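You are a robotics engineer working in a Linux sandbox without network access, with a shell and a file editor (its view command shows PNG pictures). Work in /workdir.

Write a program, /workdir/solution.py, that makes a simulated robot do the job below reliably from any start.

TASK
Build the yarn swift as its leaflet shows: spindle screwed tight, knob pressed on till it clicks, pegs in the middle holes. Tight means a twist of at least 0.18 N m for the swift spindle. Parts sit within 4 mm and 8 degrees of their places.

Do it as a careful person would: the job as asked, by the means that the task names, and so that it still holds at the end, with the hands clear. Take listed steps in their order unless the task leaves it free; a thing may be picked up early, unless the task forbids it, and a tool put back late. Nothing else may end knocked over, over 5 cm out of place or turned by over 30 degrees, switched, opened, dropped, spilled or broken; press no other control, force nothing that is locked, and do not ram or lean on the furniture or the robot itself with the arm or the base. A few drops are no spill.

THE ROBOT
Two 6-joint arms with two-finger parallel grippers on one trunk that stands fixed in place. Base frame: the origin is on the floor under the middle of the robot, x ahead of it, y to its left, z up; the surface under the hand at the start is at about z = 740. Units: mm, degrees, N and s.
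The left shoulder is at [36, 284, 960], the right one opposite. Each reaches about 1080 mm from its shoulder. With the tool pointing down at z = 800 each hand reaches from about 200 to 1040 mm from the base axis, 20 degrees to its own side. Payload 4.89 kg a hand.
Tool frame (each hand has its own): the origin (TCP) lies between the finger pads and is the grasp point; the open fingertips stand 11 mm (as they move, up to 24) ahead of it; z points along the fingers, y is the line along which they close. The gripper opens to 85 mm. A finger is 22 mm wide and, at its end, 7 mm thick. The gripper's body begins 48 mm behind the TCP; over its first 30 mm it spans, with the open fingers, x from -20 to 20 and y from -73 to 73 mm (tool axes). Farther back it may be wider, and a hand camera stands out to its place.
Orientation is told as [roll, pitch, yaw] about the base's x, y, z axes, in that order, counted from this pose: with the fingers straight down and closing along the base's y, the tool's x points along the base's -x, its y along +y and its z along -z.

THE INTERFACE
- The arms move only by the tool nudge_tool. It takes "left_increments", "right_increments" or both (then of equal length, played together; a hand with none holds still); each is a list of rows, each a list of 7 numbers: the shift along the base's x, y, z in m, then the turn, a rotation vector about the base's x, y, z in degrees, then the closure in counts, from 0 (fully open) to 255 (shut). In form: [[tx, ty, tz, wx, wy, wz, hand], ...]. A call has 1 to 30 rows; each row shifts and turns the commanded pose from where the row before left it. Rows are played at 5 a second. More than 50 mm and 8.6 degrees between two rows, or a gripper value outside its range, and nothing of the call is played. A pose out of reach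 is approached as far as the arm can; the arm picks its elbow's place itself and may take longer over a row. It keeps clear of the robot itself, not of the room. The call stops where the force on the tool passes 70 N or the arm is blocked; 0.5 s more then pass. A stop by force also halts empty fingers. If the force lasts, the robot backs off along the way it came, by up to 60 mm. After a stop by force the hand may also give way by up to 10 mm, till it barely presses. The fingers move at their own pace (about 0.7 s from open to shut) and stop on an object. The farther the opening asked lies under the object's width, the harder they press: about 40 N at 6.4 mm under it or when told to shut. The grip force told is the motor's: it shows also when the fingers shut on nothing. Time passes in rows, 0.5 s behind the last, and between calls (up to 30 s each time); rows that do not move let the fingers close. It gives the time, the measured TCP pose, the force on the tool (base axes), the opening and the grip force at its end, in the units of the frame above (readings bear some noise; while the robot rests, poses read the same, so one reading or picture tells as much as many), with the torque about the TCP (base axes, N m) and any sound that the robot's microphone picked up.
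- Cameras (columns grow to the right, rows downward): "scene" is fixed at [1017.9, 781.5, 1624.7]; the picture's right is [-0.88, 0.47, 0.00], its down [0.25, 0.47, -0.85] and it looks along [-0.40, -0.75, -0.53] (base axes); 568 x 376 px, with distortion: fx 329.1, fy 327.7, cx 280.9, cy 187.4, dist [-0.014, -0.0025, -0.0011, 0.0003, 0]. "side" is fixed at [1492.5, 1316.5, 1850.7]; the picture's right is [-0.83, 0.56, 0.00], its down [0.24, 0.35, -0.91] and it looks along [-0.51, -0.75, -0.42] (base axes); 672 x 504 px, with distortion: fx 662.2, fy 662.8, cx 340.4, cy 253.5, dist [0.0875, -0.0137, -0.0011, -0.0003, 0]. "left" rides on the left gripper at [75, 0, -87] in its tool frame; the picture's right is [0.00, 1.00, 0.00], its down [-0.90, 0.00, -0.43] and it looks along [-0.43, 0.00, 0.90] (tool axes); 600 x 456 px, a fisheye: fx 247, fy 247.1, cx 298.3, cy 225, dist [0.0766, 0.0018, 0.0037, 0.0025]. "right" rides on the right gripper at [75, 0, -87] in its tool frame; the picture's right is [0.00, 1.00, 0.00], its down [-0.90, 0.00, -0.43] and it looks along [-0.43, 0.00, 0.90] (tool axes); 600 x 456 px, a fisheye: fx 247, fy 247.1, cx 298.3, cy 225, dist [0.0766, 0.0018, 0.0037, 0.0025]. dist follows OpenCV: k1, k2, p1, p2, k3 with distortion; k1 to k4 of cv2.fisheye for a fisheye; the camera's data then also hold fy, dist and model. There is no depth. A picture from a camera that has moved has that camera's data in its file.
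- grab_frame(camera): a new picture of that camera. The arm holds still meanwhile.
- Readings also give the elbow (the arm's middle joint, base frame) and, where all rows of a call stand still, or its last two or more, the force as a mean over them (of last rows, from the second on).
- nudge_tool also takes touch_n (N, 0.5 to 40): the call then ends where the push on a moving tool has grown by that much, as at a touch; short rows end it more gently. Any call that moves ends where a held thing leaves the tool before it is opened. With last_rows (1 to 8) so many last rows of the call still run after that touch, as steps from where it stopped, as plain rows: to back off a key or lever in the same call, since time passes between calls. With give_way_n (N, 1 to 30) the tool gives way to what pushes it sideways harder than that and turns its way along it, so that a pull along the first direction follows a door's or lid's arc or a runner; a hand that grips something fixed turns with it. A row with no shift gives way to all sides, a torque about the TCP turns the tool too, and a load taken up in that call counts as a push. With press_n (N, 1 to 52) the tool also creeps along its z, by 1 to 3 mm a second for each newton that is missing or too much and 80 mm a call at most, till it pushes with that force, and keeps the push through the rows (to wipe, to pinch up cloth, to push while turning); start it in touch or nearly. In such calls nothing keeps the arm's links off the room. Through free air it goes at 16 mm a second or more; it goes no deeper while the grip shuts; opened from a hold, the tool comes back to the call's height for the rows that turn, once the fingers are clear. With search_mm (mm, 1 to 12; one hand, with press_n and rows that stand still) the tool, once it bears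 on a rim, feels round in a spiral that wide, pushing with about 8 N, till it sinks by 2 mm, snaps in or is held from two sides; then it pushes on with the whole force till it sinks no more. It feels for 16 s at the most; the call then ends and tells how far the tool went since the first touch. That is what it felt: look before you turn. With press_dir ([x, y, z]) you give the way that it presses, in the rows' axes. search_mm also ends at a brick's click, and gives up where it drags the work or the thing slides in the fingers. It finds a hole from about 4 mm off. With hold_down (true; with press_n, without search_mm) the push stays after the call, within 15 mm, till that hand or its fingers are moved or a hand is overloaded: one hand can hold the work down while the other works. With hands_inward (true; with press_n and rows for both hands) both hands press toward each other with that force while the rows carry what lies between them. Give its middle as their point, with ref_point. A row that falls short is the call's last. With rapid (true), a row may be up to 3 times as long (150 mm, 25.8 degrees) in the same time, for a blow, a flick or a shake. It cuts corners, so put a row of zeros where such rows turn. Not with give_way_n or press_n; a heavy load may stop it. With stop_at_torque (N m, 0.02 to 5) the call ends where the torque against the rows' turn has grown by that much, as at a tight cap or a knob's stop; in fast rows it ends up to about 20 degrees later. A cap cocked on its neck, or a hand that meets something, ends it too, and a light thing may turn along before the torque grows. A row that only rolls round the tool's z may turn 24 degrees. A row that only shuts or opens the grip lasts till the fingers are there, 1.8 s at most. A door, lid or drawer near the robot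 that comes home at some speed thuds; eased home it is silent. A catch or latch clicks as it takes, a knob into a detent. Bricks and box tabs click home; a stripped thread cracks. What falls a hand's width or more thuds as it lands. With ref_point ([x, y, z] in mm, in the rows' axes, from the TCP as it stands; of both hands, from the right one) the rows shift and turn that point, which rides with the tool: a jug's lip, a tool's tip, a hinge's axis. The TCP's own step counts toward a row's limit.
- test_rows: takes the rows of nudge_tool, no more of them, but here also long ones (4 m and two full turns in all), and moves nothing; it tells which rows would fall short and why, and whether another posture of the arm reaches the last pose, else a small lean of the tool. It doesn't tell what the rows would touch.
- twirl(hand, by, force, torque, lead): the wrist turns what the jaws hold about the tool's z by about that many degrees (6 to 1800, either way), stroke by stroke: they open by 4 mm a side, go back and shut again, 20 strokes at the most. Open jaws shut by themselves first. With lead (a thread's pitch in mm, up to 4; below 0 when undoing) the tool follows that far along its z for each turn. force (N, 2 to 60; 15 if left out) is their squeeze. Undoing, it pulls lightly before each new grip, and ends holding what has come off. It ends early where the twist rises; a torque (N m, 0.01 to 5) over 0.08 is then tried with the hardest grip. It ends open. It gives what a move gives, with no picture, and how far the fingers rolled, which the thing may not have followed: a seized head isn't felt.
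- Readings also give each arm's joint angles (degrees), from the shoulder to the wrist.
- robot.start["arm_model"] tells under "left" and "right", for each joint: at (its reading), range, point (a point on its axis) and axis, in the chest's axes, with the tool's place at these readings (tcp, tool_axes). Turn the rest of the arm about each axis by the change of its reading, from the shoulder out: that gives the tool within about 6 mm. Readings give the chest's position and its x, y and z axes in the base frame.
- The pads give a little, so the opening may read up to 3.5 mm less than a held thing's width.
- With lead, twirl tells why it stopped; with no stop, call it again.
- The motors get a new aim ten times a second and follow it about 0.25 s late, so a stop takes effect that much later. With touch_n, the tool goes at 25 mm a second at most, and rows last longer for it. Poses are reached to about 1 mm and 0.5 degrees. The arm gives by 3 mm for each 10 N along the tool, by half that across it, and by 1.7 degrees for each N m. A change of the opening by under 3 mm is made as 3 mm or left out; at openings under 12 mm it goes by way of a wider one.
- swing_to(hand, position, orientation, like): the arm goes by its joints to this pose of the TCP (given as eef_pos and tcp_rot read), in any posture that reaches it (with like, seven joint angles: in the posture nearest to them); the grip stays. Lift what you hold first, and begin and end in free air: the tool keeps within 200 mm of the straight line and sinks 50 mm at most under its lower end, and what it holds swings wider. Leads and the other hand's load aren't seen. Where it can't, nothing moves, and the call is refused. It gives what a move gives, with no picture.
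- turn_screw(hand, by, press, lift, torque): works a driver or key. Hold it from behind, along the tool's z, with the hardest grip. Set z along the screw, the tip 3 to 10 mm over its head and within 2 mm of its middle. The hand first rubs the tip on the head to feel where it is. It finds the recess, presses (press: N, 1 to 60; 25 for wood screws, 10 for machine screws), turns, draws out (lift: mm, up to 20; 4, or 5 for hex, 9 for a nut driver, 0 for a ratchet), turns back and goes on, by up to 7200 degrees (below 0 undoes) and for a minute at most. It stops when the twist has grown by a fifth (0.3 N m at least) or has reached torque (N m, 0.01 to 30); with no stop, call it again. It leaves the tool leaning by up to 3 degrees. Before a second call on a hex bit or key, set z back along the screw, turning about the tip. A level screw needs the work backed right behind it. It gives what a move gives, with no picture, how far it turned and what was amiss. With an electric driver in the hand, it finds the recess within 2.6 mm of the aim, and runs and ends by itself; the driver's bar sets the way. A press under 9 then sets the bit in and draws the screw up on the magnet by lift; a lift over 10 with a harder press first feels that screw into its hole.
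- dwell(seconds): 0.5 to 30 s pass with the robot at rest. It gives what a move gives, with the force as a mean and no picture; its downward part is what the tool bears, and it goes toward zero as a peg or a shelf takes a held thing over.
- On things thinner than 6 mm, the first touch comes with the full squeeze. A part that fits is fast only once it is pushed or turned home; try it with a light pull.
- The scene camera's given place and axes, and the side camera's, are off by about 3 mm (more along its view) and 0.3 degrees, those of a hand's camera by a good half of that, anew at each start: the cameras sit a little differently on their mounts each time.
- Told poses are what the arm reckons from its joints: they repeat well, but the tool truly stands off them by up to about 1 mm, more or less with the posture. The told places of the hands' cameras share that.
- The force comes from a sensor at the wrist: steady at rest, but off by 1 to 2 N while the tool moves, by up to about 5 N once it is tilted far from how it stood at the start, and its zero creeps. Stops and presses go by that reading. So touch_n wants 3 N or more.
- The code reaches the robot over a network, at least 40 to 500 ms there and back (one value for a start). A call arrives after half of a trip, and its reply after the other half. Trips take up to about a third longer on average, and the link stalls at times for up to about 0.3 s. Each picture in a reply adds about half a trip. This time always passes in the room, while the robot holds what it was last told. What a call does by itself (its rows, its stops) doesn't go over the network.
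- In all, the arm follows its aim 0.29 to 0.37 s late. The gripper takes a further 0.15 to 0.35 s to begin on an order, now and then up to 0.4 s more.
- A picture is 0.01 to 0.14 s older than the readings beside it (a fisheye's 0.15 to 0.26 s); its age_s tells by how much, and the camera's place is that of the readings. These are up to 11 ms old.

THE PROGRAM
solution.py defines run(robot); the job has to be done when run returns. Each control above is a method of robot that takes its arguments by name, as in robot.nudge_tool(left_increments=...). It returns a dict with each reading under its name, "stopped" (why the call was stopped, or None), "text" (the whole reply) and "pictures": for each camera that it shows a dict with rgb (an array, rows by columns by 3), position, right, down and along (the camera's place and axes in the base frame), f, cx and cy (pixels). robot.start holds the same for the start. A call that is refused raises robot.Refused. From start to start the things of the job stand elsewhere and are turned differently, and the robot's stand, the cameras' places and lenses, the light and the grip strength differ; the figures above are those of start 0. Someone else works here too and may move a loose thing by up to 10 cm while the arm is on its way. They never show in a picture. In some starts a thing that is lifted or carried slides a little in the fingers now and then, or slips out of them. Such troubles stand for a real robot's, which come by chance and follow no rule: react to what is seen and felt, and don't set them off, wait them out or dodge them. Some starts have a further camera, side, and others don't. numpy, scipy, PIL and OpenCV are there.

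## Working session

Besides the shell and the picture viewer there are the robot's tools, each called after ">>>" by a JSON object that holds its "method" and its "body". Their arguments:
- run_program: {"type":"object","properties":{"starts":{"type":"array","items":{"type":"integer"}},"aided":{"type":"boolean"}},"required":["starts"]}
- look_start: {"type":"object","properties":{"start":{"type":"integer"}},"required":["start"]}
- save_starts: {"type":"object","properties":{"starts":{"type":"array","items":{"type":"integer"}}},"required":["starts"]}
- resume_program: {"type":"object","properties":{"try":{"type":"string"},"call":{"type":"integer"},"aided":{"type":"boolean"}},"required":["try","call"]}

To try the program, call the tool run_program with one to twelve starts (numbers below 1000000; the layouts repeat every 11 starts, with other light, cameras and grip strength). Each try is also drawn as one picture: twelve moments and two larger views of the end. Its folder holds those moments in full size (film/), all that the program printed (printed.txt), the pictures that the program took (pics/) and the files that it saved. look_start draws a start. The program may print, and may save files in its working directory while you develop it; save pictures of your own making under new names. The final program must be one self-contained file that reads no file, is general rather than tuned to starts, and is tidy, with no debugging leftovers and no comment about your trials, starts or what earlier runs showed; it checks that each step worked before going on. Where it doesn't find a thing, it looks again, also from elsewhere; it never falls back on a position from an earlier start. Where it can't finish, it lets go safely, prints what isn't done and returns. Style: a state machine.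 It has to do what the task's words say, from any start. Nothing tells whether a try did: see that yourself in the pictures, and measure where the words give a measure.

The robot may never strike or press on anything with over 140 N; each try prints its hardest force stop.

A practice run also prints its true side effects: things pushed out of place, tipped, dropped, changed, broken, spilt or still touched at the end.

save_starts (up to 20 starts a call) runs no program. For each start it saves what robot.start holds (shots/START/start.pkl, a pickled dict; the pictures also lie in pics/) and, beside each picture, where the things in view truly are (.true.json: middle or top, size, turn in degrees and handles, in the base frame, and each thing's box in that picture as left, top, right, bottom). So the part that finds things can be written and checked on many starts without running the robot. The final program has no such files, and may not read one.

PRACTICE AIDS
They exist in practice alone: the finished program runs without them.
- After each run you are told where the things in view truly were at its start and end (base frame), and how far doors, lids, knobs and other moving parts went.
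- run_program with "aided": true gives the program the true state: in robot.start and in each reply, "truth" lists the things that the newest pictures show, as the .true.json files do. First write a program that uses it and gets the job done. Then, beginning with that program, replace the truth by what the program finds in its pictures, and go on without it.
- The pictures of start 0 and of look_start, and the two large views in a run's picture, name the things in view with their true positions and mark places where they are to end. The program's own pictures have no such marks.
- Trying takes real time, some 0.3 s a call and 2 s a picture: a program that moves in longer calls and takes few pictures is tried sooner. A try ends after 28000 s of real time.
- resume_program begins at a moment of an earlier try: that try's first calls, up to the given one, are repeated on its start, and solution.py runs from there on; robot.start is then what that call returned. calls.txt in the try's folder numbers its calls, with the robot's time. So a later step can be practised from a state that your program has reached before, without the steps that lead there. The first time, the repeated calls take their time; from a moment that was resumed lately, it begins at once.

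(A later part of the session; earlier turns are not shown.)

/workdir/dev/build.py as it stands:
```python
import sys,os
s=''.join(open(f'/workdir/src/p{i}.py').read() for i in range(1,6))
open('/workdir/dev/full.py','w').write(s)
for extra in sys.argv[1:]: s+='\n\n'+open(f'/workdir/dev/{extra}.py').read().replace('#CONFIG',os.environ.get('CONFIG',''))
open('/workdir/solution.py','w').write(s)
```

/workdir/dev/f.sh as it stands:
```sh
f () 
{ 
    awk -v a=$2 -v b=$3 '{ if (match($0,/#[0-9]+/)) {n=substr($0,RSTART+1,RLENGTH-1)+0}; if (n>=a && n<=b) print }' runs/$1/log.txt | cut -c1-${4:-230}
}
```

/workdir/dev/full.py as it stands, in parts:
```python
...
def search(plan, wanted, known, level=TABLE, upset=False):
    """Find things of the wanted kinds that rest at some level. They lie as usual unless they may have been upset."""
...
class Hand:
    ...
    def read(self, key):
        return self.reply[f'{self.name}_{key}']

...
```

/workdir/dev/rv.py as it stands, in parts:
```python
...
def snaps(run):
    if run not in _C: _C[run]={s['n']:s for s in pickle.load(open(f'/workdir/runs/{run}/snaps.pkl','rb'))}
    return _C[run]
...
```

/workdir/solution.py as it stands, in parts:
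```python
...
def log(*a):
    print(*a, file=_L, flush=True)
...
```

```bash
cd /workdir && . dev/f.sh; f 026_start122 446 545 215 | grep -v "detect" | awk '/refit/{c++; if(c>3) next} !/refit/{c=0} {print}'
```

```text
#447 t=940.6 count_in upper arm
#447 t=940.6 choose upper arm
#447 t=940.6 examine knob
      refit knob [522.8 163.8 749.9] d [ 1.3 -0.1 -0.3] w [-0. -0. -0.] shown 1.0 col 0.99 bare 0.00 edges 0.74 votes 38  err [ 0.7 -0.2 -0.1] ttilt 0
      refit knob [522.8 163.8 749.9] d [-0. -0.  0.] w [-0. -0. -0.] shown 1.0 col 0.99 bare 0.00 edges 0.74 votes 38  err [ 0.7 -0.2 -0.1] ttilt 0
#451 t=948.6 plan knob
      FIT [522.8 163.8 749.9] -> [ 439.9 -232.1  813.3] width 26 spare 16 lean 0 roll -76
#451 t=948.6 pick knob
      refit knob [522.7 162.6 750.1] d [-0.1 -1.1  0.1] w [ 0.  0. -0.] shown 1.0 col 0.99 bare 0.00 edges 0.95 votes 51  err [ 0.6 -1.4  0.1] ttilt 0
      refit knob [522.7 162.6 750.1] d [ 0. -0.  0.] w [ 0.  0. -0.] shown 1.0 col 0.99 bare 0.00 edges 0.95 votes 51  err [ 0.6 -1.4  0.1] ttilt 0
      #457 962.1 {'touch_n': 6} p [522.7 162.3 767.4] F [-0.8, -0.3, 0.3] M [0.03, -0.11, 0.01] gap 41.6 | 
      refit knob [523.5 162.4 750.2] d [ 0.8 -0.2  0.1] w [ 0. -0.  0.] shown 1.0 col 0.99 bare 0.00 edges 0.90 votes 26  err [ 1.4 -1.6  0.2] ttilt 0
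      gap 25.9 held [ 0.2  0.8 17.3]
#461 t=966.6 carry knob
#463 t=977.5 align knob
      refit knob [ 438.7 -232.   833.1] d [0. 0. 0.] w [0. 0. 0.] shown 1.0 col 0.01 bare 0.00 edges 0.10 votes -13 BAD err [ -0.4   1.  -46.9] ttilt 15
      refit knob [ 438.7 -232.   833.1] d [0. 0. 0.] w [0. 0. 0.] shown 1.0 col 0.00 bare 0.00 edges 0.08 votes -10 BAD err [ -0.4   1.  -46.9] ttilt 15
      refit knob [ 439.4 -230.7  833.1] d [0. 0. 0.] w [0. 0. 0.] shown 1.0 col 0.01 bare 0.00 edges 0.03 votes -17 BAD err [  0.3   2.4 -46.9] ttilt 15
   SETBACK #465 in align: the knob is not seen in the jaws
#465 t=978.7 recover knob
#465 t=978.7 carry knob
#467 t=989.3 align knob
      refit knob [522.7 162.7 762.3] d [0. 0. 0.] w [0. 0. 0.] shown 1.0 col 0.00 bare 0.21 edges 0.05 votes -22 BAD err [ -1.4   0.7 -47.7] ttilt 16
      refit knob [522.7 162.7 762.3] d [0. 0. 0.] w [0. 0. 0.] shown 1.0 col 0.00 bare 0.21 edges 0.05 votes -21 BAD err [ -1.4   0.7 -47.7] ttilt 16
      refit knob [522.7 164.2 762.3] d [0. 0. 0.] w [0. 0. 0.] shown 1.0 col 0.00 bare 0.34 edges 0.12 votes -17 BAD err [ -1.4   2.2 -47.7] ttilt 16
   SETBACK #469 in align: the knob is not seen in the jaws
#469 t=990.5 recover knob
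      #470 993.2 {'touch_n': 5} p [521.9 162.6 763.9] F [-0.8, -0.4, 1.2] M [0.03, -0.12, 0.01] gap 23.6 | 
#472 t=996.4 survey knob
      swift lower foot [ 439.7 -232.3  750.3] yaw 126.6 d [ 0.4 -1.3  0. ] w [ 0. -0. -0.] edges 0.93  err [ 0.7 -2.3  0.3] yaw 0.6 ttilt 0
      swift lower arm [ 439.7 -232.3  792.7] yaw 80.9 d [ 0.5 -0.9  0.3] w [ 0.6 -0.6 -0. ] edges 0.97  err [ 0.7 -1.3  0.7] yaw -0.1 ttilt 0
      refit knob [ 440.3 -233.4  813.3] d [0. 0. 0.] w [0. 0. 0.] shown 1.4 col 0.00 bare 0.00 edges 0.06 votes -27 BAD err [ -78.5 -389.4   60.3] ttilt 90
      refit knob [ 440.3 -233.4  813.3] d [0. 0. 0.] w [0. 0. 0.] shown 1.4 col 0.00 bare 0.00 edges 0.06 votes -30 BAD err [ -78.6 -389.3   60.3] ttilt 90
#491 t=1029.0 choose knob
#491 t=1029.0 examine knob
      refit knob [518.6 155.8 752.7] d [-0.1  1.1 -1. ] w [-0.  -0.4 -2.2] shown 1.0 col 0.98 bare 0.00 edges 0.89 votes 50  err [-0.4 -0.2 -0.4] ttilt 90
      refit knob [518.6 155.9 752.6] d [ 0.   0.  -0.1] w [-0.  -0.1 -0.1] shown 1.0 col 0.97 bare 0.00 edges 0.87 votes 47  err [-0.4 -0.1 -0.5] ttilt 90
#494 t=1041.9 plan knob
      SHIFT [518.6 155.9 752.6] -> [524. 168. 753.] width 20 spare 16 lean 0 roll 104
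#494 t=1041.9 pick knob
      refit knob [518.3 155.6 754. ] d [-0.3 -0.3  1.4] w [0.1 2.4 1.8] shown 1.0 col 0.96 bare 0.00 edges 0.87 votes 39  err [-0.7 -0.4  0.9] ttilt 90
      refit knob [518.3 155.5 754.2] d [ 0.  -0.1  0.1] w [-0.   0.1 -0.2] shown 1.0 col 0.96 bare 0.00 edges 0.87 votes 39  err [-0.7 -0.5  1. ] ttilt 90
      #501 1054.6 {'touch_n': 6} p [519.2 155.4 769.7] F [-0.8, 0.1, 0.8] M [-0.01, -0.12, 0.04] gap 36.0 | 
      refit knob [517.7 155.7 753.9] d [-0.7  0.2 -0.3] w [ 0.  -2.   3.5] shown 0.2 col 0.83 bare 0.00 edges 0.49 votes 7  err [-0.3 -0.3  0.8] ttilt 89
      gap 20.9 held [-0.3  0.7 17.4]
#507 t=1061.3 carry knob
#508 t=1065.0 align knob
      refit knob [524.4 168.3 765.2] d [0.2 0.4 0. ] w [ 0.   0.  -0.1] shown 0.8 col 0.87 bare 0.00 edges 0.52 votes 14  err [-0.6  0.3  1.1] ttilt 92
      refit knob [524.6 168.5 765. ] d [ 0.3  0.6 -0.3] w [-0.3  0.3 -0.3] shown 0.8 col 0.87 bare 0.00 edges 0.52 votes 13  err [-0.4  0.5  0.9] ttilt 92
      refit knob [524.5 168.4 765.1] d [ 1.1  1.8 -0.2] w [-0.3  0.3 -0.2] shown 0.8 col 0.89 bare 0.00 edges 0.52 votes 13  err [-0.5  0.4  1. ] ttilt 92
#510 t=1066.2 lower knob
      #512 1070.5 {'touch_n': 5} p [524.6 167.1 771.2] F [-1.1, -0.6, 1.5] M [0.07, -0.15, 0.0] gap 20.9 | stopped in row 6 (left hand): the force on the tool changed by as much as was asked; the commanded pose now 
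      high [0.4 0.2 0.8]
#512 t=1070.5 release knob
      refit knob [525.7 168.9 751.9] d [ 1.7  0.9 -1.1] w [ 3.3  5.4 -0.9] shown 1.0 col 0.99 bare 0.00 edges 0.94 votes 46  err [ 0.7  0.9 -1.2] ttilt 90
#516 t=1075.4 choose knob
#516 t=1075.4 examine knob
      refit knob [525.1 167.5 753.4] d [-0.6 -1.4  1.5] w [-1.3 -2.  -1.5] shown 1.0 col 0.99 bare 0.00 edges 0.94 votes 43  err [ 0.1 -0.5  0.3] ttilt 90
      refit knob [525.1 167.4 753.3] d [ 0.  -0.  -0.1] w [-0.3 -0.4  0.1] shown 1.0 col 0.99 bare 0.00 edges 0.94 votes 43  err [ 0.1 -0.6  0.2] ttilt 90
#520 t=1081.4 plan knob
      FIT [525.1 167.4 753.3] -> [ 440.3 -233.4  813.3] width 26 spare 16 lean 51 roll 158
#520 t=1081.4 pick knob
      refit knob [525.1 167.3 752.7] d [-0.  -0.2 -0.6] w [-1.2 -1.8 -0.1] shown 1.0 col 0.98 bare 0.00 edges 0.95 votes 48  err [ 0.1 -0.7 -0.4] ttilt 90
      refit knob [525.1 167.3 752.5] d [ 0.  -0.  -0.2] w [ 0.1  0.1 -0. ] shown 1.0 col 0.98 bare 0.00 edges 0.95 votes 48  err [ 0.1 -0.7 -0.6] ttilt 90
      #527 1096.7 {'touch_n': 6} p [514.  175.2 764.2] F [1.8, -0.9, 3.5] M [0.2, 0.52, -0.22] gap 41.2 | 
      refit knob [524.4 166.8 753.3] d [-0.8 -0.5  0.8] w [ 2.3  3.4 -1.3] shown 1.0 col 0.81 bare 0.00 edges 0.59 votes 19  err [-0.7 -0.2  0.2] ttilt 90
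      gap 25.6 held [-1.4  0.7 16.5]
#532 t=1102.2 carry knob
#535 t=1120.3 align knob
      refit knob [ 440.5 -232.8  834.2] d [0.7 1.  0.7] w [-0.  0.  0.] shown 1.0 col 0.74 bare 0.00 edges 0.75 votes 22  err [-0.5  0.4  1.2] ttilt 6
      refit knob [ 440.6 -232.5  834.1] d [0.8 1.2 0.6] w [-0.7  0.2 -0. ] shown 1.0 col 0.74 bare 0.00 edges 0.83 votes 24  err [-0.3  0.6  1.1] ttilt 6
      refit knob [ 440.2 -233.5  834.6] d [0.8 1.4 1.8] w [ 2.8 -0.9  0. ] shown 1.0 col 0.72 bare 0.00 edges 0.69 votes 20  err [-0.7 -0.4  1.6] ttilt 6
      swift lower foot [ 439.  -231.8  750.5] yaw 126.5 d [-0.7  0.5  0.2] w [-0.   0.  -0.1] edges 0.69  err [ 0.  -1.8  0.5] yaw 0.5 ttilt 0
      swift lower arm [ 438.7 -232.2  793. ] yaw 80.6 d [-1.   0.2  0.3] w [-1.1  0.5 -0.3] edges 0.91  err [-0.3 -1.2  1. ] yaw -0.4 ttilt 0
      refit spindle [ 439.7 -232.9  768.3] d [0. 0. 0.] w [0. 0. 0.] shown 0.0 col 0.04 bare 0.00 edges 0.15 votes -4 BAD err [ 0.7 -2.9  0.9] ttilt 0
#537 t=1121.5 lower knob
      #539 1125.9 {'touch_n': 5} p [ 436.3 -243.5  835.9] F [0.7, 1.1, -0.2] M [-0.12, 0.04, -0.01] gap 25.6 | stopped in row 6 (left hand): the force on the tool changed by as much as was asked; the commanded pose 
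      #540 1127.3 {'touch_n': 6} p [ 436.3 -243.5  835.9] F [0.4, 1.3, 0.0] M [-0.16, 0.02, -0.03] gap 25.6 | stopped in row 3 (left hand): the force on the tool changed by as much as was asked; the commanded pose n
      #541 1133.8 {'press_n': 10, 'search_mm': 3.5} p [ 435.9 -240.5  827. ] F [0.6, 2.0, 0.8] M [-0.13, 0.05, 0.0] gap 25.6 | the left tool went since the first touch: [-0.3, 3.1, -8.8] / stopped in row 3 (left han
      high [-0.4  2.9  1.2]
#541 t=1133.8 release knob
      swift lower foot [ 439.7 -232.1  750.3] yaw 126.5 d [ 0.7 -0.4 -0.2] w [ 0. -0. -0.] edges 0.76  err [ 0.7 -1.1  0.3] yaw 0.5 ttilt 0
      swift lower arm [ 439.6 -232.2  792.9] yaw 80.7 d [ 0.8 -0.  -0.1] w [ 0.3 -0.4  0. ] edges 0.94  err [ 0.6 -1.2  0.9] yaw -0.3 ttilt 0
      refit knob [ 440.  -230.3  813.5] d [-0.3  2.9  0.2] w [-0.1 -0.2  0. ] shown 1.0 col 0.92 bare 0.00 edges 0.95 votes 51  err [ 1.   0.8 -0.5] ttilt 0
#545 t=1138.7 count_in knob
#545 t=1138.7 choose knob
#545 t=1138.7 press_knob knob
      swift lower foot [ 439.6 -231.7  750.2] yaw 126.5 d [-0.1  0.4 -0.1] w [ 0.  0. -0.] edges 0.95  err [ 0.6 -0.7  0.2] yaw 0.5 ttilt 0
      swift lower arm [ 439.3 -231.8  792.9] yaw 80.8 d [-0.3  0.4 -0. ] w [-0.2  0.   0.1] edges 0.95  err [ 0.3 -0.8  0.9] yaw -0.2 ttilt 0
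```

```bash
cd /workdir && . dev/f.sh; g(){ f $1 $2 $3 215 | grep -v "detect" | awk '/refit/{c++; if(c>3) next} !/refit/{c=0} {print}'; }; echo 121; g 026_start121 241 256; echo 125; g 026_start125 232 252; echo 127; g 026_start127 349 378
```

```text
121
#242 t=491.5 carry lower arm
#244 t=500.8 align lower arm
      refit lower arm [702.2 -40.  830.5] d [-0.3  0.1 -0.1] w [-0.1 -0.1  0. ] shown 0.8 col 0.68 bare 0.01 edges 0.71 votes 146  err [-0.8  1.   0.5] yaw -0.6 ttilt 0
      swift lower foot [701.1 -39.8 750. ] yaw 153.5 d [-0.4 -0.3 -0.3] w [ 0.  -0.   0.1] edges 0.68  err [-0.9  0.2 -0. ] yaw 0.5 ttilt 0
      refit spindle [701.6 -40.  767.9] d [0. 0. 0.] w [0. 0. 0.] shown 0.0 col 0.00 bare 0.00 edges 0.00 votes 0 BAD err [-0.4 -0.   0.5] ttilt 0
#246 t=501.9 lower lower arm
      #249 507.8 {'touch_n': 5} p [685.    9.9 827.8] F [-0.6, 0.9, 1.3] M [0.24, 0.11, -0.02] gap 28.1 | stopped in row 11 (left hand): the force on the tool changed by as much as was asked; the commanded pose now 
      #250 509.3 {'touch_n': 6} p [685.   10.1 827. ] F [-0.1, -0.1, 0.6] M [0.14, 0.09, -0.03] gap 28.1 | stopped in row 3 (left hand): the force on the tool changed by as much as was asked; the commanded pose now 
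      #251 527.8 {'press_n': 10, 'search_mm': 3.5} p [684.    7.5 806.4] F [3.3, -5.7, 9.0] M [0.1, 0.08, -0.01] gap 28.1 | the left tool went since the first touch: [-1.1, -2.6, -3.6]
      high [-0.9 -3.9 -0.1]
#251 t=527.8 release lower arm
      swift lower foot [700.8 -43.8 750. ] yaw 155.6 d [-0.3 -3.9  0. ] w [-0.   0.   2.1] edges 0.59  err [-0.2  1.2  0. ] yaw -0.4 ttilt 0
      refit lower arm [701.2 -43.7 792.3] d [-0.1  0.2  0.3] w [-0.4 -0.  -2.7] shown 0.8 col 0.78 bare 0.01 edges 0.97 votes 203  err [0.2 0.3 0.3] yaw -0.1 ttilt 0
#256 t=534.5 count_in lower arm
#256 t=534.5 choose lower arm
#256 t=534.5 examine upper arm
      refit upper arm [1050.7  -76.2  748.5] d [-0.2  0.2 -0.1] w [-0.  -0.  -0.1] shown 1.0 col 0.87 bare 0.00 edges 0.95 votes 291  err [ 0.7 -0.2  0.5] yaw -0.3 ttilt 180
      refit upper arm [1050.7  -76.2  748.5] d [ 0. -0. -0.] w [-0. -0.  0.] shown 1.0 col 0.87 bare 0.00 edges 0.95 votes 291  err [ 0.7 -0.2  0.5] yaw -0.3 ttilt 180
125
      #235 478.7 {'touch_n': 6} p [973.8  54.5 767.5] F [-2.0, 0.9, -1.8] M [-0.24, -0.21, 0.18] gap 44.5 | 
      refit upper arm [979.3   2.9 749.3] d [0.7 0.1 0.3] w [ 0.   0.  -0.2] shown 1.0 col 0.58 bare 0.00 edges 0.84 votes 161  err [1.3 0.9 1.3] yaw 0.3 ttilt 180
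      gap 27.9 held [-26.2   0.7  48.5]
#239 t=482.6 carry upper arm
#241 t=493.9 align upper arm
      refit upper arm [672.6  11.6 823.5] d [-0.1 -0.4  0.3] w [-0.1  0.  -0. ] shown 1.0 col 0.29 bare 0.00 edges 0.83 votes 150  err [-0.4  0.6  1.5] yaw 0.3 ttilt 180
      swift lower foot [672.4  11.5 750.1] yaw 110.1 d [-0.1 -1.1  0.1] w [-0.   0.  -0.5] edges 0.70  err [ 0.4 -1.5  0.1] yaw 0.1 ttilt 0
      swift lower arm [673.3  12.  792.5] yaw 66.8 d [ 0.7 -0.5 -0.2] w [ 0.2 -0.3  0.3] edges 0.90  err [ 1.3 -1.   0.5] yaw 0.8 ttilt 0
      refit lower arm [673.2  12.1 792.6] d [-0.2  0.1  0.1] w [-0. -0. -0.] shown 0.7 col 0.84 bare 0.00 edges 0.92 votes 229  err [ 1.2 -0.9  0.6] yaw 0.8 ttilt 0
#243 t=495.0 lower upper arm
      #245 498.6 {'touch_n': 5} p [625.4  31.3 830.2] F [0.0, -1.1, -1.4] M [0.08, -0.28, 0.07] gap 27.9 | stopped in row 6 (left hand): the force on the tool changed by as much as was asked; the commanded pose now 
      #246 500.1 {'touch_n': 6} p [625.3  31.4 829.2] F [-0.5, -1.4, -1.4] M [0.14, -0.3, 0.13] gap 27.9 | stopped in row 4 (left hand): the force on the tool changed by as much as was asked; the commanded pose now 
      #247 511.5 {'press_n': 10, 'search_mm': 3.5} p [623.2  35.6 810.8] F [0.1, -0.9, -1.2] M [0.08, -0.27, 0.06] gap 27.9 | the left tool went since the first touch: [-1.9, 4.3, -18.6] / stopped in row 3 (left han
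      high [-1.1 -0.2  9. ]
#247 t=511.5 release upper arm
      swift lower foot [672.4  13.  750.4] yaw 110.5 d [-0.1  1.4  0.3] w [-0.   0.   0.4] edges 0.47  err [ 0.4 -0.   0.4] yaw 0.5 ttilt 0
      swift lower arm [673.   12.2 792.4] yaw 66.8 d [-0.2  0.2 -0.1] w [-0.1  0.  -0. ] edges 0.90  err [ 1.  -0.8  0.4] yaw 0.8 ttilt 0
      refit upper arm [671.6  13.  792.9] d [-1.3  0.8  0.9] w [-0.4  0.3 -0.3] shown 0.7 col 0.86 bare 0.00 edges 0.94 votes 212  err [-0.4  1.   0.9] yaw 0.5 ttilt 180
#251 t=516.0 count_in upper arm
#251 t=516.0 choose upper arm
#251 t=516.0 examine knob
      refit knob [681.4 238.7 749.9] d [ 1.8 -0.6 -0. ] w [-0. -0. -0.] shown 1.0 col 0.99 bare 0.00 edges 0.90 votes 49  err [ 1.2 -0.3 -0.1] ttilt 0
      refit knob [681.4 238.7 749.9] d [ 0.  0. -0.] w [-0. -0. -0.] shown 1.0 col 0.99 bare 0.00 edges 0.87 votes 47  err [ 1.3 -0.3 -0.1] ttilt 0
127
#349 t=606.1 carry knob
#351 t=615.3 align knob
      refit knob [654.9 -95.2 833.2] d [ 0.7 -0.3  0. ] w [-0.  0.  0.] shown 1.0 col 0.99 bare 0.00 edges 0.74 votes 19  err [ 1.8 -0.2 -1.8] ttilt 0
      swift lower foot [654.1 -97.1 750. ] yaw 64.8 d [-0.1 -0.1  0. ] w [0. 0. 0.] edges 0.80  err [-0.9 -1.1 -0. ] yaw -0.2 ttilt 0
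      swift lower arm [654.6 -96.1 792.3] yaw 109.7 d [-0.3  0.4 -0. ] w [-0.2  0.2 -0. ] edges 0.97  err [-0.4 -0.1  0.3] yaw -0.3 ttilt 0
      refit spindle [654.6 -95.4 768. ] d [0. 0. 0.] w [0. 0. 0.] shown 0.0 col 0.00 bare 0.00 edges 0.00 votes 0 BAD err [-0.5  0.6  0.6] ttilt 0
#353 t=616.2 lower knob
      #355 619.9 {'touch_n': 5} p [654.3 -95.6 835. ] F [1.2, 0.3, 0.8] M [-0.1, 0.04, -0.01] gap 25.5 | stopped in row 9 (left hand): the force on the tool changed by as much as was asked; the commanded pose now li
      #356 621.2 {'touch_n': 6} p [653.3 -95.3 834.9] F [1.1, 0.0, 1.2] M [-0.11, 0.02, -0.02] gap 25.5 | stopped in row 3 (left hand): the force on the tool changed by as much as was asked; the commanded pose now l
      #357 639.1 {'press_n': 10, 'search_mm': 3.5} p [652.3 -95.3 828.2] F [-6.4, 1.8, 9.7] M [0.01, 0.18, -0.02] gap 25.5 | the left tool went since the first touch: [-1.1, 0.2, -0.1]
      high [-1.5 -0.  -2. ]
#357 t=639.1 release knob
      swift lower foot [650.7 -95.8 749.9] yaw 64.1 d [-3.5  1.3 -0.1] w [-0.   0.  -0.7] edges 0.87  err [-0.3 -0.8 -0.1] yaw 0.1 ttilt 0
      swift lower arm [650.5 -95.1 792.2] yaw 109.2 d [-4.1  1.  -0. ] w [-0.1 -0.2 -0.5] edges 0.82  err [-0.5 -0.1  0.2] yaw 0.2 ttilt 0
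      refit knob [651.8 -95.1 813.3] d [ 0.7 -1.  -0. ] w [-0.2 -0.2 -0. ] shown 1.0 col 0.98 bare 0.00 edges 0.90 votes 47  err [-0.3 -0.1 -0.7] ttilt 0
#362 t=644.6 count_in knob
#362 t=644.6 choose knob
#362 t=644.6 press_knob knob
      swift lower foot [650.6 -96.  749.9] yaw 64.1 d [-0.  -0.2  0. ] w [ 0.   0.  -0.1] edges 0.80  err [-0.4 -1.  -0.1] yaw 0.1 ttilt 0
      swift lower arm [650.5 -94.9 792.3] yaw 109.1 d [-0.   0.2  0. ] w [-0.2  0.1 -0. ] edges 0.90  err [-0.5  0.1  0.3] yaw 0.1 ttilt 0
      #370 653.8 {'touch_n': 5} p [651.6 -94.7 847.8] F [0.6, 0.5, 1.4] M [-0.09, 0.05, 0.0] gap 0.0 | stopped in row 5 (left hand): the force on the tool changed by as much as was asked; the commanded pose now li
      #371 655.1 {'press_n': 20} p [651.3 -95.2 846.2] F [-3.8, 3.5, 18.2] M [0.01, 0.22, -0.01] gap 0.0 | heard: snap
#373 t=657.5 choose knob
#373 t=657.5 examine peg
      refit peg [ 498.8 -108.   766. ] d [-0.1 -0.1 -0.6] w [-0.  0.  0.] shown 0.7 col 0.80 bare 0.00 edges 0.71 votes 59  err [-1.2 -0.1  0.5] ttilt 0
      refit peg [ 498.8 -108.   766. ] d [-0.1  0.  -0. ] w [-0.  0.  0.] shown 0.7 col 0.79 bare 0.00 edges 0.77 votes 63  err [-1.2 -0.1  0.5] ttilt 0
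#377 t=662.5 plan peg
      FIT [ 498.8 -108.   766. ] -> [ 565.2 -124.4  800. ] width 12 spare 16 lean 0 roll -21
#377 t=662.5 pick peg
      refit peg [ 499.4 -107.6  766.1] d [0.7 0.3 0. ] w [-0.  0.  0.] shown 0.7 col 0.86 bare 0.00 edges 0.47 votes 45  err [-0.6  0.2  0.6] ttilt 0
      refit peg [ 499.4 -107.6  766.1] d [ 0. -0.  0.] w [-0.  0.  0.] shown 0.7 col 0.86 bare 0.00 edges 0.47 votes 43  err [-0.6  0.2  0.6] ttilt 0
```

```bash
cd /workdir && cat > /tmp/t12.py <<'EOF'
exec(open('/workdir/dev/rv.py').read())
import re
for run in sorted(glob.glob('/workdir/runs/026_*')):
    run=run.split('/')[-1]; S=snaps(run); L=open(f'/workdir/runs/{run}/log.txt').read().split('\n')
    for i,l in enumerate(L):
        if 'search_mm' in l:
            n=int(re.search(r'#(\d+)',l)[1]); a=max(k for k in S if k<n); b=min(k for k in S if k>n)
            print(run,n,S[a]['reply']['left_tcp_rot'],S[b]['reply']['left_tcp_rot'],S[a]['reply']['left_joint angles'],L[i+1].strip())
EOF
OMP_NUM_THREADS=1 python3 /tmp/t12.py; grep -n "^24[3-9]" runs/026_start125/calls.txt | cut -c1-300
```

```text
026_start121 251 [0.1, 41.9, 108.5] [-0.7, 45.7, 107.6] [11.7, 39.6, 0.0, 100.3, 164.1, 54.7, 128.0] high [-0.9 -3.9 -0.1]
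026_start121 337 [0.1, 0.2, 18.3] [0.0, 0.9, 17.9] [24.2, 52.7, 0.0, 57.3, 109.8, 89.9, 42.5] high [-0.5  0.2  0.7]
026_start122 226 [0.0, 0.0, -59.8] [-0.2, -0.1, -59.8] [49.5, 43.5, 0.0, 73.7, 117.2, 90.0, -10.3] high [-0.3  0.4 -0.1]
026_start122 325 [0.1, -0.2, 81.6] [0.3, 1.4, 80.7] [47.3, 40.1, 0.0, 79.4, 119.4, 90.1, 128.9] high [-1.5  1.7  1.6]
026_start122 541 [-1.3, -30.9, 72.2] [-0.6, -32.1, 71.8] [57.7, 58.5, 0.0, 45.3, 83.8, 114.1, 133.8] high [-0.4  2.9  1.2]
026_start125 109 [-0.8, -43.6, -64.4] [-0.6, -44.0, -64.7] [11.2, 42.6, 0.0, 106.9, 178.4, 55.9, -44.5] high [-0.5  0.7  1.7]
026_start125 218 [-0.3, 0.0, 65.8] [-0.1, 0.6, 66.5] [20.0, 40.5, 0.0, 79.0, 119.8, 90.0, 85.8] high [-0.7  1.2  0.8]
026_start125 247 [0.2, -42.1, -23.8] [1.0, -51.1, -27.1] [23.1, 36.6, 0.0, 115.8, 194.4, 89.8, -0.5] high [-1.1 -0.2  9. ]
026_start126 129 [1.1, -43.1, 62.4] [0.8, -43.4, 63.0] [39.9, 55.3, 0.0, 64.7, 107.4, 131.5, 107.5] high [-1.2 -1.3  1.4]
026_start127 132 [-0.4, -38.1, 60.3] [-0.7, -38.7, 60.5] [42.7, 60.0, 0.0, 53.7, 104.2, 127.1, 106.0] high [-2.  -1.1  1.6]
026_start127 357 [-0.1, -0.1, -15.2] [-0.3, 0.3, -15.8] [31.1, 47.6, 0.0, 65.6, 113.3, 90.0, 15.9] high [-1.5 -0.  -2. ]
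243:243 495.2 s grab_frame
244:244 496.6 s nudge_tool
245:245 498.6 s nudge_tool
246:246 500.1 s nudge_tool
247:247 511.5 s nudge_tool
248:248 513.1 s nudge_tool
249:249 515.0 s nudge_tool
```

```bash
cd /workdir && for d in runs/02[0-6]_*; do [ -f $d/log.txt ] && awk -v d=$d '/^#/{st=$0} /SETBACK/ && /left the tool|slipped|not seen in the jaws/ {print d, st, substr($0,index($0,"stopped in"),22)}' $d/log.txt; done; echo; for d in runs/02[0-6]_*; do [ -f $d/log.txt ] && echo -n "$(basename $d):$(grep -c '^#.* carry ' $d/log.txt) "; done
```

```text
runs/020_start1 #521 t=815.0 carry roller stopped in row 4 (left
runs/020_start2 #230 t=374.5 carry lower arm stopped in row 4 (left
runs/020_start2 #292 t=467.8 carry upper arm stopped in row 5 (left
runs/020_start2 #416 t=634.3 carry peg stopped in row 10 (lef
runs/023_start100 #380 t=845.7 align upper arm    SETBACK #382 in ali
runs/023_start103 #231 t=434.1 align upper arm    SETBACK #233 in ali
runs/023_start104 #291 t=503.5 carry knob stopped in row 11 (lef
runs/024_start109 #235 t=470.1 carry lower arm stopped in row 12 (lef
runs/025_start115 #111 t=192.3 carry upper foot stopped in row 15 (lef
runs/025_start117 #1100 t=2221.7 align peg    SETBACK #1102 in al
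runs/025_start117 #1133 t=2278.6 carry peg stopped in row 7 (left
runs/025_start118 #383 t=729.4 carry upper arm stopped in row 5 (left
runs/025_start118 #421 t=801.0 carry upper arm stopped in row 5 (left
runs/025_start118 #455 t=868.0 carry upper arm stopped in row 5 (left
runs/025_start118 #763 t=1501.9 lower peg    SETBACK #767 in low
runs/025_start119 #157 t=281.8 carry spindle stopped in row 6 (left
runs/026_start122 #247 t=522.9 carry lower arm stopped in row 11 (lef
runs/026_start122 #281 t=594.7 carry lower arm stopped in row 15 (lef
runs/026_start122 #400 t=838.4 carry upper arm stopped in row 6 (left
runs/026_start122 #463 t=977.5 align knob    SETBACK #465 in ali
runs/026_start122 #467 t=989.3 align knob    SETBACK #469 in ali

020_start0:16 020_start1:17 020_start2:15 020_start3:16 020_start5:16 020_start7:18 021_start10:5 021_start4:20 021_start6:10 021_start8:18 023_start100:20 023_start101:19 023_start102:17 023_start103:18 023_start104:17 023_start105:23 023_start106:18 023_start107:16 024_start108:2 024_start109:9 024_start110:9 024_start111:10 024_start112:10 024_start113:23 025_start114:18 025_start115:16 025_start116:20 025_start117:32 025_start118:20 025_start119:12 026_start120:16 026_start121:16 026_start122:23 026_start123:16 026_start124:16 026_start125:15 026_start126:15 026_start127:17 
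```

```bash
cd /workdir && . dev/f.sh; g(){ f $1 $2 $3 235 | grep -v "swift " | awk '/refit/{c++; if(c>1) next} !/refit/{c=0} {print}'; }; g 025_start118 340 500
```

```text
      #344 655.5 {'touch_n': 3} p [986.  168.6 781.8] F [0.0, 0.4, 1.0] M [-0.03, 0.06, -0.03] gap 0.0 | stopped in row 9 (left hand): the force on the tool changed by as much as was asked; the commanded pose now li
      #345 657.0 {'press_n': 7} p [986.  168.6 781.8] F [-1.7, 0.8, 6.9] M [-0.01, 0.12, -0.03] gap 0.0 | 
      #346 660.6 {'press_n': 7} p [913.5 187.2 781.8] F [2.9, -0.8, 5.8] M [0.03, 0.06, -0.01] gap 0.0 | 
#347 t=662.3 survey upper arm
      refit upper arm [735.9 100.1 792. ] d [0. 0. 0.] w [0. 0. 0.] shown 3.5 col 0.03 bare 0.74 edges 0.12 votes -788 BAD err [-0.1  0.1  0. ] yaw 89.9 ttilt 0
      detect: missing [] clutter 1026 [('leaflet', [744.0, -162.0, 741.0], 28), ('peg block', [453.0, -64.0, 753.0], 0), ('upper arm', [957.0, 67.0, 748.0], 180), ('peg', [451.0, -104.0, 766.0], 0), ('peg', [458.0, -14.0, 766.0], 0), (
#366 t=690.7 calibrate upper arm
      mount [-0.01, 0.14, -0.12] [-0.1, 0.06, 0.04]
#366 t=690.7 choose upper arm
#366 t=690.7 examine upper arm
      refit upper arm [957.1  66.8 747.9] d [ 0.2 -0.3  0.4] w [0. 0. 0.] shown 1.0 col 0.84 bare 0.00 edges 0.97 votes 300  err [-20.9  24.8  -0.1] yaw 20.9 ttilt 180
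#369 t=707.4 plan upper arm
      FIT [957.1  66.8 747.9] -> [735.9 100.1 792. ] width 28 spare 16 lean 15 roll 117
#369 t=707.4 pick upper arm
      refit upper arm [957.5  66.5 747.9] d [ 0.4 -0.4  0. ] w [0. 0. 0.] shown 1.0 col 0.70 bare 0.00 edges 0.98 votes 208  err [-20.5  24.5  -0.1] yaw 20.9 ttilt 180
      #376 722.0 {'touch_n': 6} p [943.4 108.7 766.8] F [0.4, 0.0, 0.3] M [0.03, 0.11, -0.01] gap 44.0 | 
      refit upper arm [957.   66.2 747.8] d [-0.4 -0.3 -0.1] w [0.  0.  0.2] shown 0.8 col 0.77 bare 0.00 edges 0.90 votes 131  err [ 0.  -0.8 -0.2] yaw 0.1 ttilt 180
      gap 28.1 held [38.2 -0.2 31.3]
#383 t=729.4 carry upper arm
      #384 732.2 {} p [923.3 109.6 787.9] F [0.4, -0.4, 0.6] M [0.09, 0.11, -0.01] gap 0.0 | stopped in row 5 (left hand): the held thing left the tool; the commanded pose is now the measured one
   SETBACK #384 in carry: the hand did not get there: stopped in row 5 (left hand): the held thing left the tool; the commanded pose is now the measured one
#384 t=732.2 recover upper arm
#384 t=732.2 survey upper arm
      refit upper arm [736.1 100.6 792. ] d [0. 0. 0.] w [0. 0. 0.] shown 4.3 col 0.03 bare 0.75 edges 0.13 votes -962 BAD err [0.1 0.6 0. ] yaw 89.8 ttilt 0
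      detect: missing [] clutter 924 [('leaflet', [743.0, -162.0, 740.0], 28), ('peg block', [453.0, -64.0, 752.0], 0), ('upper arm', [956.0, 68.0, 748.0], 180), ('peg', [462.0, 31.0, 765.0], 0), ('peg', [450.0, -104.0, 765.0], 0), ('p
#403 t=763.2 calibrate upper arm
      mount [-0.01, 0.14, -0.12] [-0.1, 0.06, 0.04]
#403 t=763.2 choose upper arm
#403 t=763.2 examine upper arm
      refit upper arm [956.9  67.4 747.7] d [ 0.5 -1.  -0.3] w [ 0.  0. -0.] shown 1.0 col 0.87 bare 0.00 edges 0.85 votes 241  err [-0.1  0.4 -0.3] yaw 0.0 ttilt 180
#406 t=780.2 plan upper arm
      FIT [956.9  67.4 747.7] -> [736.1 100.6 792. ] width 28 spare 16 lean 30 roll -59
#406 t=780.2 pick upper arm
      refit upper arm [957.4  66.7 747.8] d [ 0.5 -0.7  0. ] w [0. 0. 0.] shown 0.7 col 0.64 bare 0.00 edges 0.98 votes 176  err [ 0.4 -0.3 -0.2] yaw 0.0 ttilt 180
      #415 794.7 {'touch_n': 6} p [967.2  38.7 768.2] F [0.5, -0.4, 1.2] M [0.15, 0.15, -0.02] gap 44.0 | 
      refit upper arm [957.1  66.4 747.8] d [-0.3 -0.3  0.1] w [ 0.   0.  -0.1] shown 0.8 col 0.40 bare 0.00 edges 0.98 votes 156  err [ 0.1 -0.6 -0.2] yaw -0.0 ttilt 180
      gap 28.1 held [37.1  0.   2.3]
#421 t=801.0 carry upper arm
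      #422 803.4 {} p [958.   41.6 787.6] F [0.4, -0.4, 0.4] M [0.1, 0.13, -0.02] gap 0.0 | stopped in row 5 (left hand): the held thing left the tool; the commanded pose is now the measured one
   SETBACK #422 in carry: the hand did not get there: stopped in row 5 (left hand): the held thing left the tool; the commanded pose is now the measured one
#422 t=803.4 recover upper arm
#422 t=803.4 survey upper arm
      refit upper arm [736.5  99.7 792. ] d [0. 0. 0.] w [0. 0. 0.] shown 4.9 col 0.02 bare 0.68 edges 0.13 votes -1011 BAD err [ 0.5 -0.3  0. ] yaw 89.8 ttilt 0
      detect: missing [] clutter 802 [('leaflet', [744.0, -162.0, 741.0], 28), ('peg block', [454.0, -64.0, 753.0], 0), ('upper arm', [957.0, 66.0, 747.0], 180), ('peg', [462.0, 30.0, 766.0], 0), ('peg', [459.0, -14.0, 766.0], 0), ('pe
#441 t=833.5 calibrate upper arm
      mount [-0.01, 0.14, -0.12] [-0.1, 0.06, 0.04]
#441 t=833.5 choose upper arm
#441 t=833.5 examine upper arm
      refit upper arm [957.2  66.1 748. ] d [-0.2 -0.3  0.6] w [ 0. -0.  0.] shown 1.0 col 0.83 bare 0.00 edges 0.97 votes 287  err [0.2 0.1 0. ] yaw 0.3 ttilt 180
#444 t=850.2 plan upper arm
      FIT [957.2  66.1 748. ] -> [736.5  99.7 792. ] width 28 spare 16 lean 15 roll 118
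#444 t=850.2 pick upper arm
      refit upper arm [957.5  66.  747.9] d [ 0.3 -0.  -0.1] w [ 0.  0. -0.] shown 0.9 col 0.70 bare 0.01 edges 0.98 votes 206  err [ 0.5  0.  -0.1] yaw 0.2 ttilt 180
      #451 863.2 {'touch_n': 6} p [942.9 108.4 767.3] F [0.2, -0.3, 0.7] M [0.07, 0.08, 0.0] gap 44.4 | 
      refit upper arm [958.   65.9 748. ] d [ 0.5 -0.2  0.1] w [ 0.  0. -0.] shown 0.8 col 0.78 bare 0.00 edges 0.88 votes 126  err [ 1.  -0.1 -0. ] yaw 0.2 ttilt 180
      gap 28.1 held [38.4 -0.1 30.7]
#455 t=868.0 carry upper arm
      #456 870.6 {} p [922.7 108.7 787.1] F [0.4, 0.2, 0.4] M [0.01, 0.12, -0.02] gap 0.0 | stopped in row 5 (left hand): the held thing left the tool; the commanded pose is now the measured one
   SETBACK #456 in carry: the hand did not get there: stopped in row 5 (left hand): the held thing left the tool; the commanded pose is now the measured one
#456 t=870.6 recover upper arm
#456 t=870.6 survey upper arm
      refit upper arm [735.8 100.1 792. ] d [0. 0. 0.] w [0. 0. 0.] shown 3.5 col 0.02 bare 0.75 edges 0.11 votes -772 BAD err [-0.2  0.1  0. ] yaw 89.9 ttilt 0
      detect: missing [] clutter 1024 [('leaflet', [744.0, -162.0, 740.0], 28), ('peg block', [453.0, -64.0, 753.0], 0), ('upper arm', [957.0, 67.0, 748.0], 180), ('peg', [462.0, 31.0, 766.0], 0), ('peg', [458.0, -14.0, 766.0], 0), ('p
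#475 t=898.2 calibrate upper arm
      mount [-0.01, 0.14, -0.12] [-0.1, 0.06, 0.04]
#475 t=898.2 choose upper arm
#475 t=898.2 examine upper arm
      refit upper arm [956.9  66.9 748. ] d [ 0.2 -0.3  0.4] w [ 0.  0. -0.] shown 1.0 col 0.85 bare 0.00 edges 0.97 votes 300  err [-0.1 -0.1 -0. ] yaw 0.5 ttilt 180
#478 t=912.8 plan upper arm
      FIT [956.9  66.9 748. ] -> [735.8 100.1 792. ] width 28 spare 16 lean 15 roll -64
#478 t=912.8 pick upper arm
      refit upper arm [957.4  67.1 747.6] d [ 0.5  0.2 -0.3] w [0. 0. 0.] shown 1.0 col 0.59 bare 0.00 edges 0.99 votes 250  err [ 0.4  0.1 -0.4] yaw 0.6 ttilt 180
      #485 926.4 {'touch_n': 6} p [943.7 109.8 767.1] F [0.3, -0.3, 0.3] M [0.06, 0.07, 0.0] gap 44.4 | 
      refit upper arm [957.1  66.8 747.7] d [-0.3 -0.3  0.1] w [ 0.   0.  -0.1] shown 0.8 col 0.41 bare 0.00 edges 0.98 votes 159  err [ 0.1 -0.2 -0.3] yaw 0.5 ttilt 180
      gap 28.1 held [-38.4  -0.1  30.6]
#489 t=930.6 carry upper arm
      TESTDROP #491 upper arm row 17/30 at [809.8  68.  807.5]
   SETBACK #491 in carry: the hand did not get there: TEST DROP
#491 t=938.4 recover upper arm
#491 t=938.4 survey upper arm
      refit upper arm [736.1 100.6 792. ] d [0. 0. 0.] w [0. 0. 0.] shown 4.3 col 0.13 bare 0.60 edges 0.07 votes -997 BAD err [0.1 0.6 0. ] yaw 89.8 ttilt 0
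      detect: missing [] clutter 924 [('leaflet', [743.0, -162.0, 740.0], 28), ('peg block', [453.0, -64.0, 753.0], 0), ('peg', [454.0, -59.0, 766.0], 0), ('peg', [462.0, 31.0, 766.0], 0), ('peg', [458.0, -14.0, 765.0], 0), ('peg', [45
```

```bash
cd /workdir && CONFIG="_DROPS={'peg':0.3,'roller':0.25,'knob':0.5,'washer':0.3,'spindle':0.3,'upper foot':0.3,'lower arm':0.4,'upper arm':0.4,'lower foot':0.2};_SEED=7" python3 dev/build.py dbg
```

```text
(no output)
```

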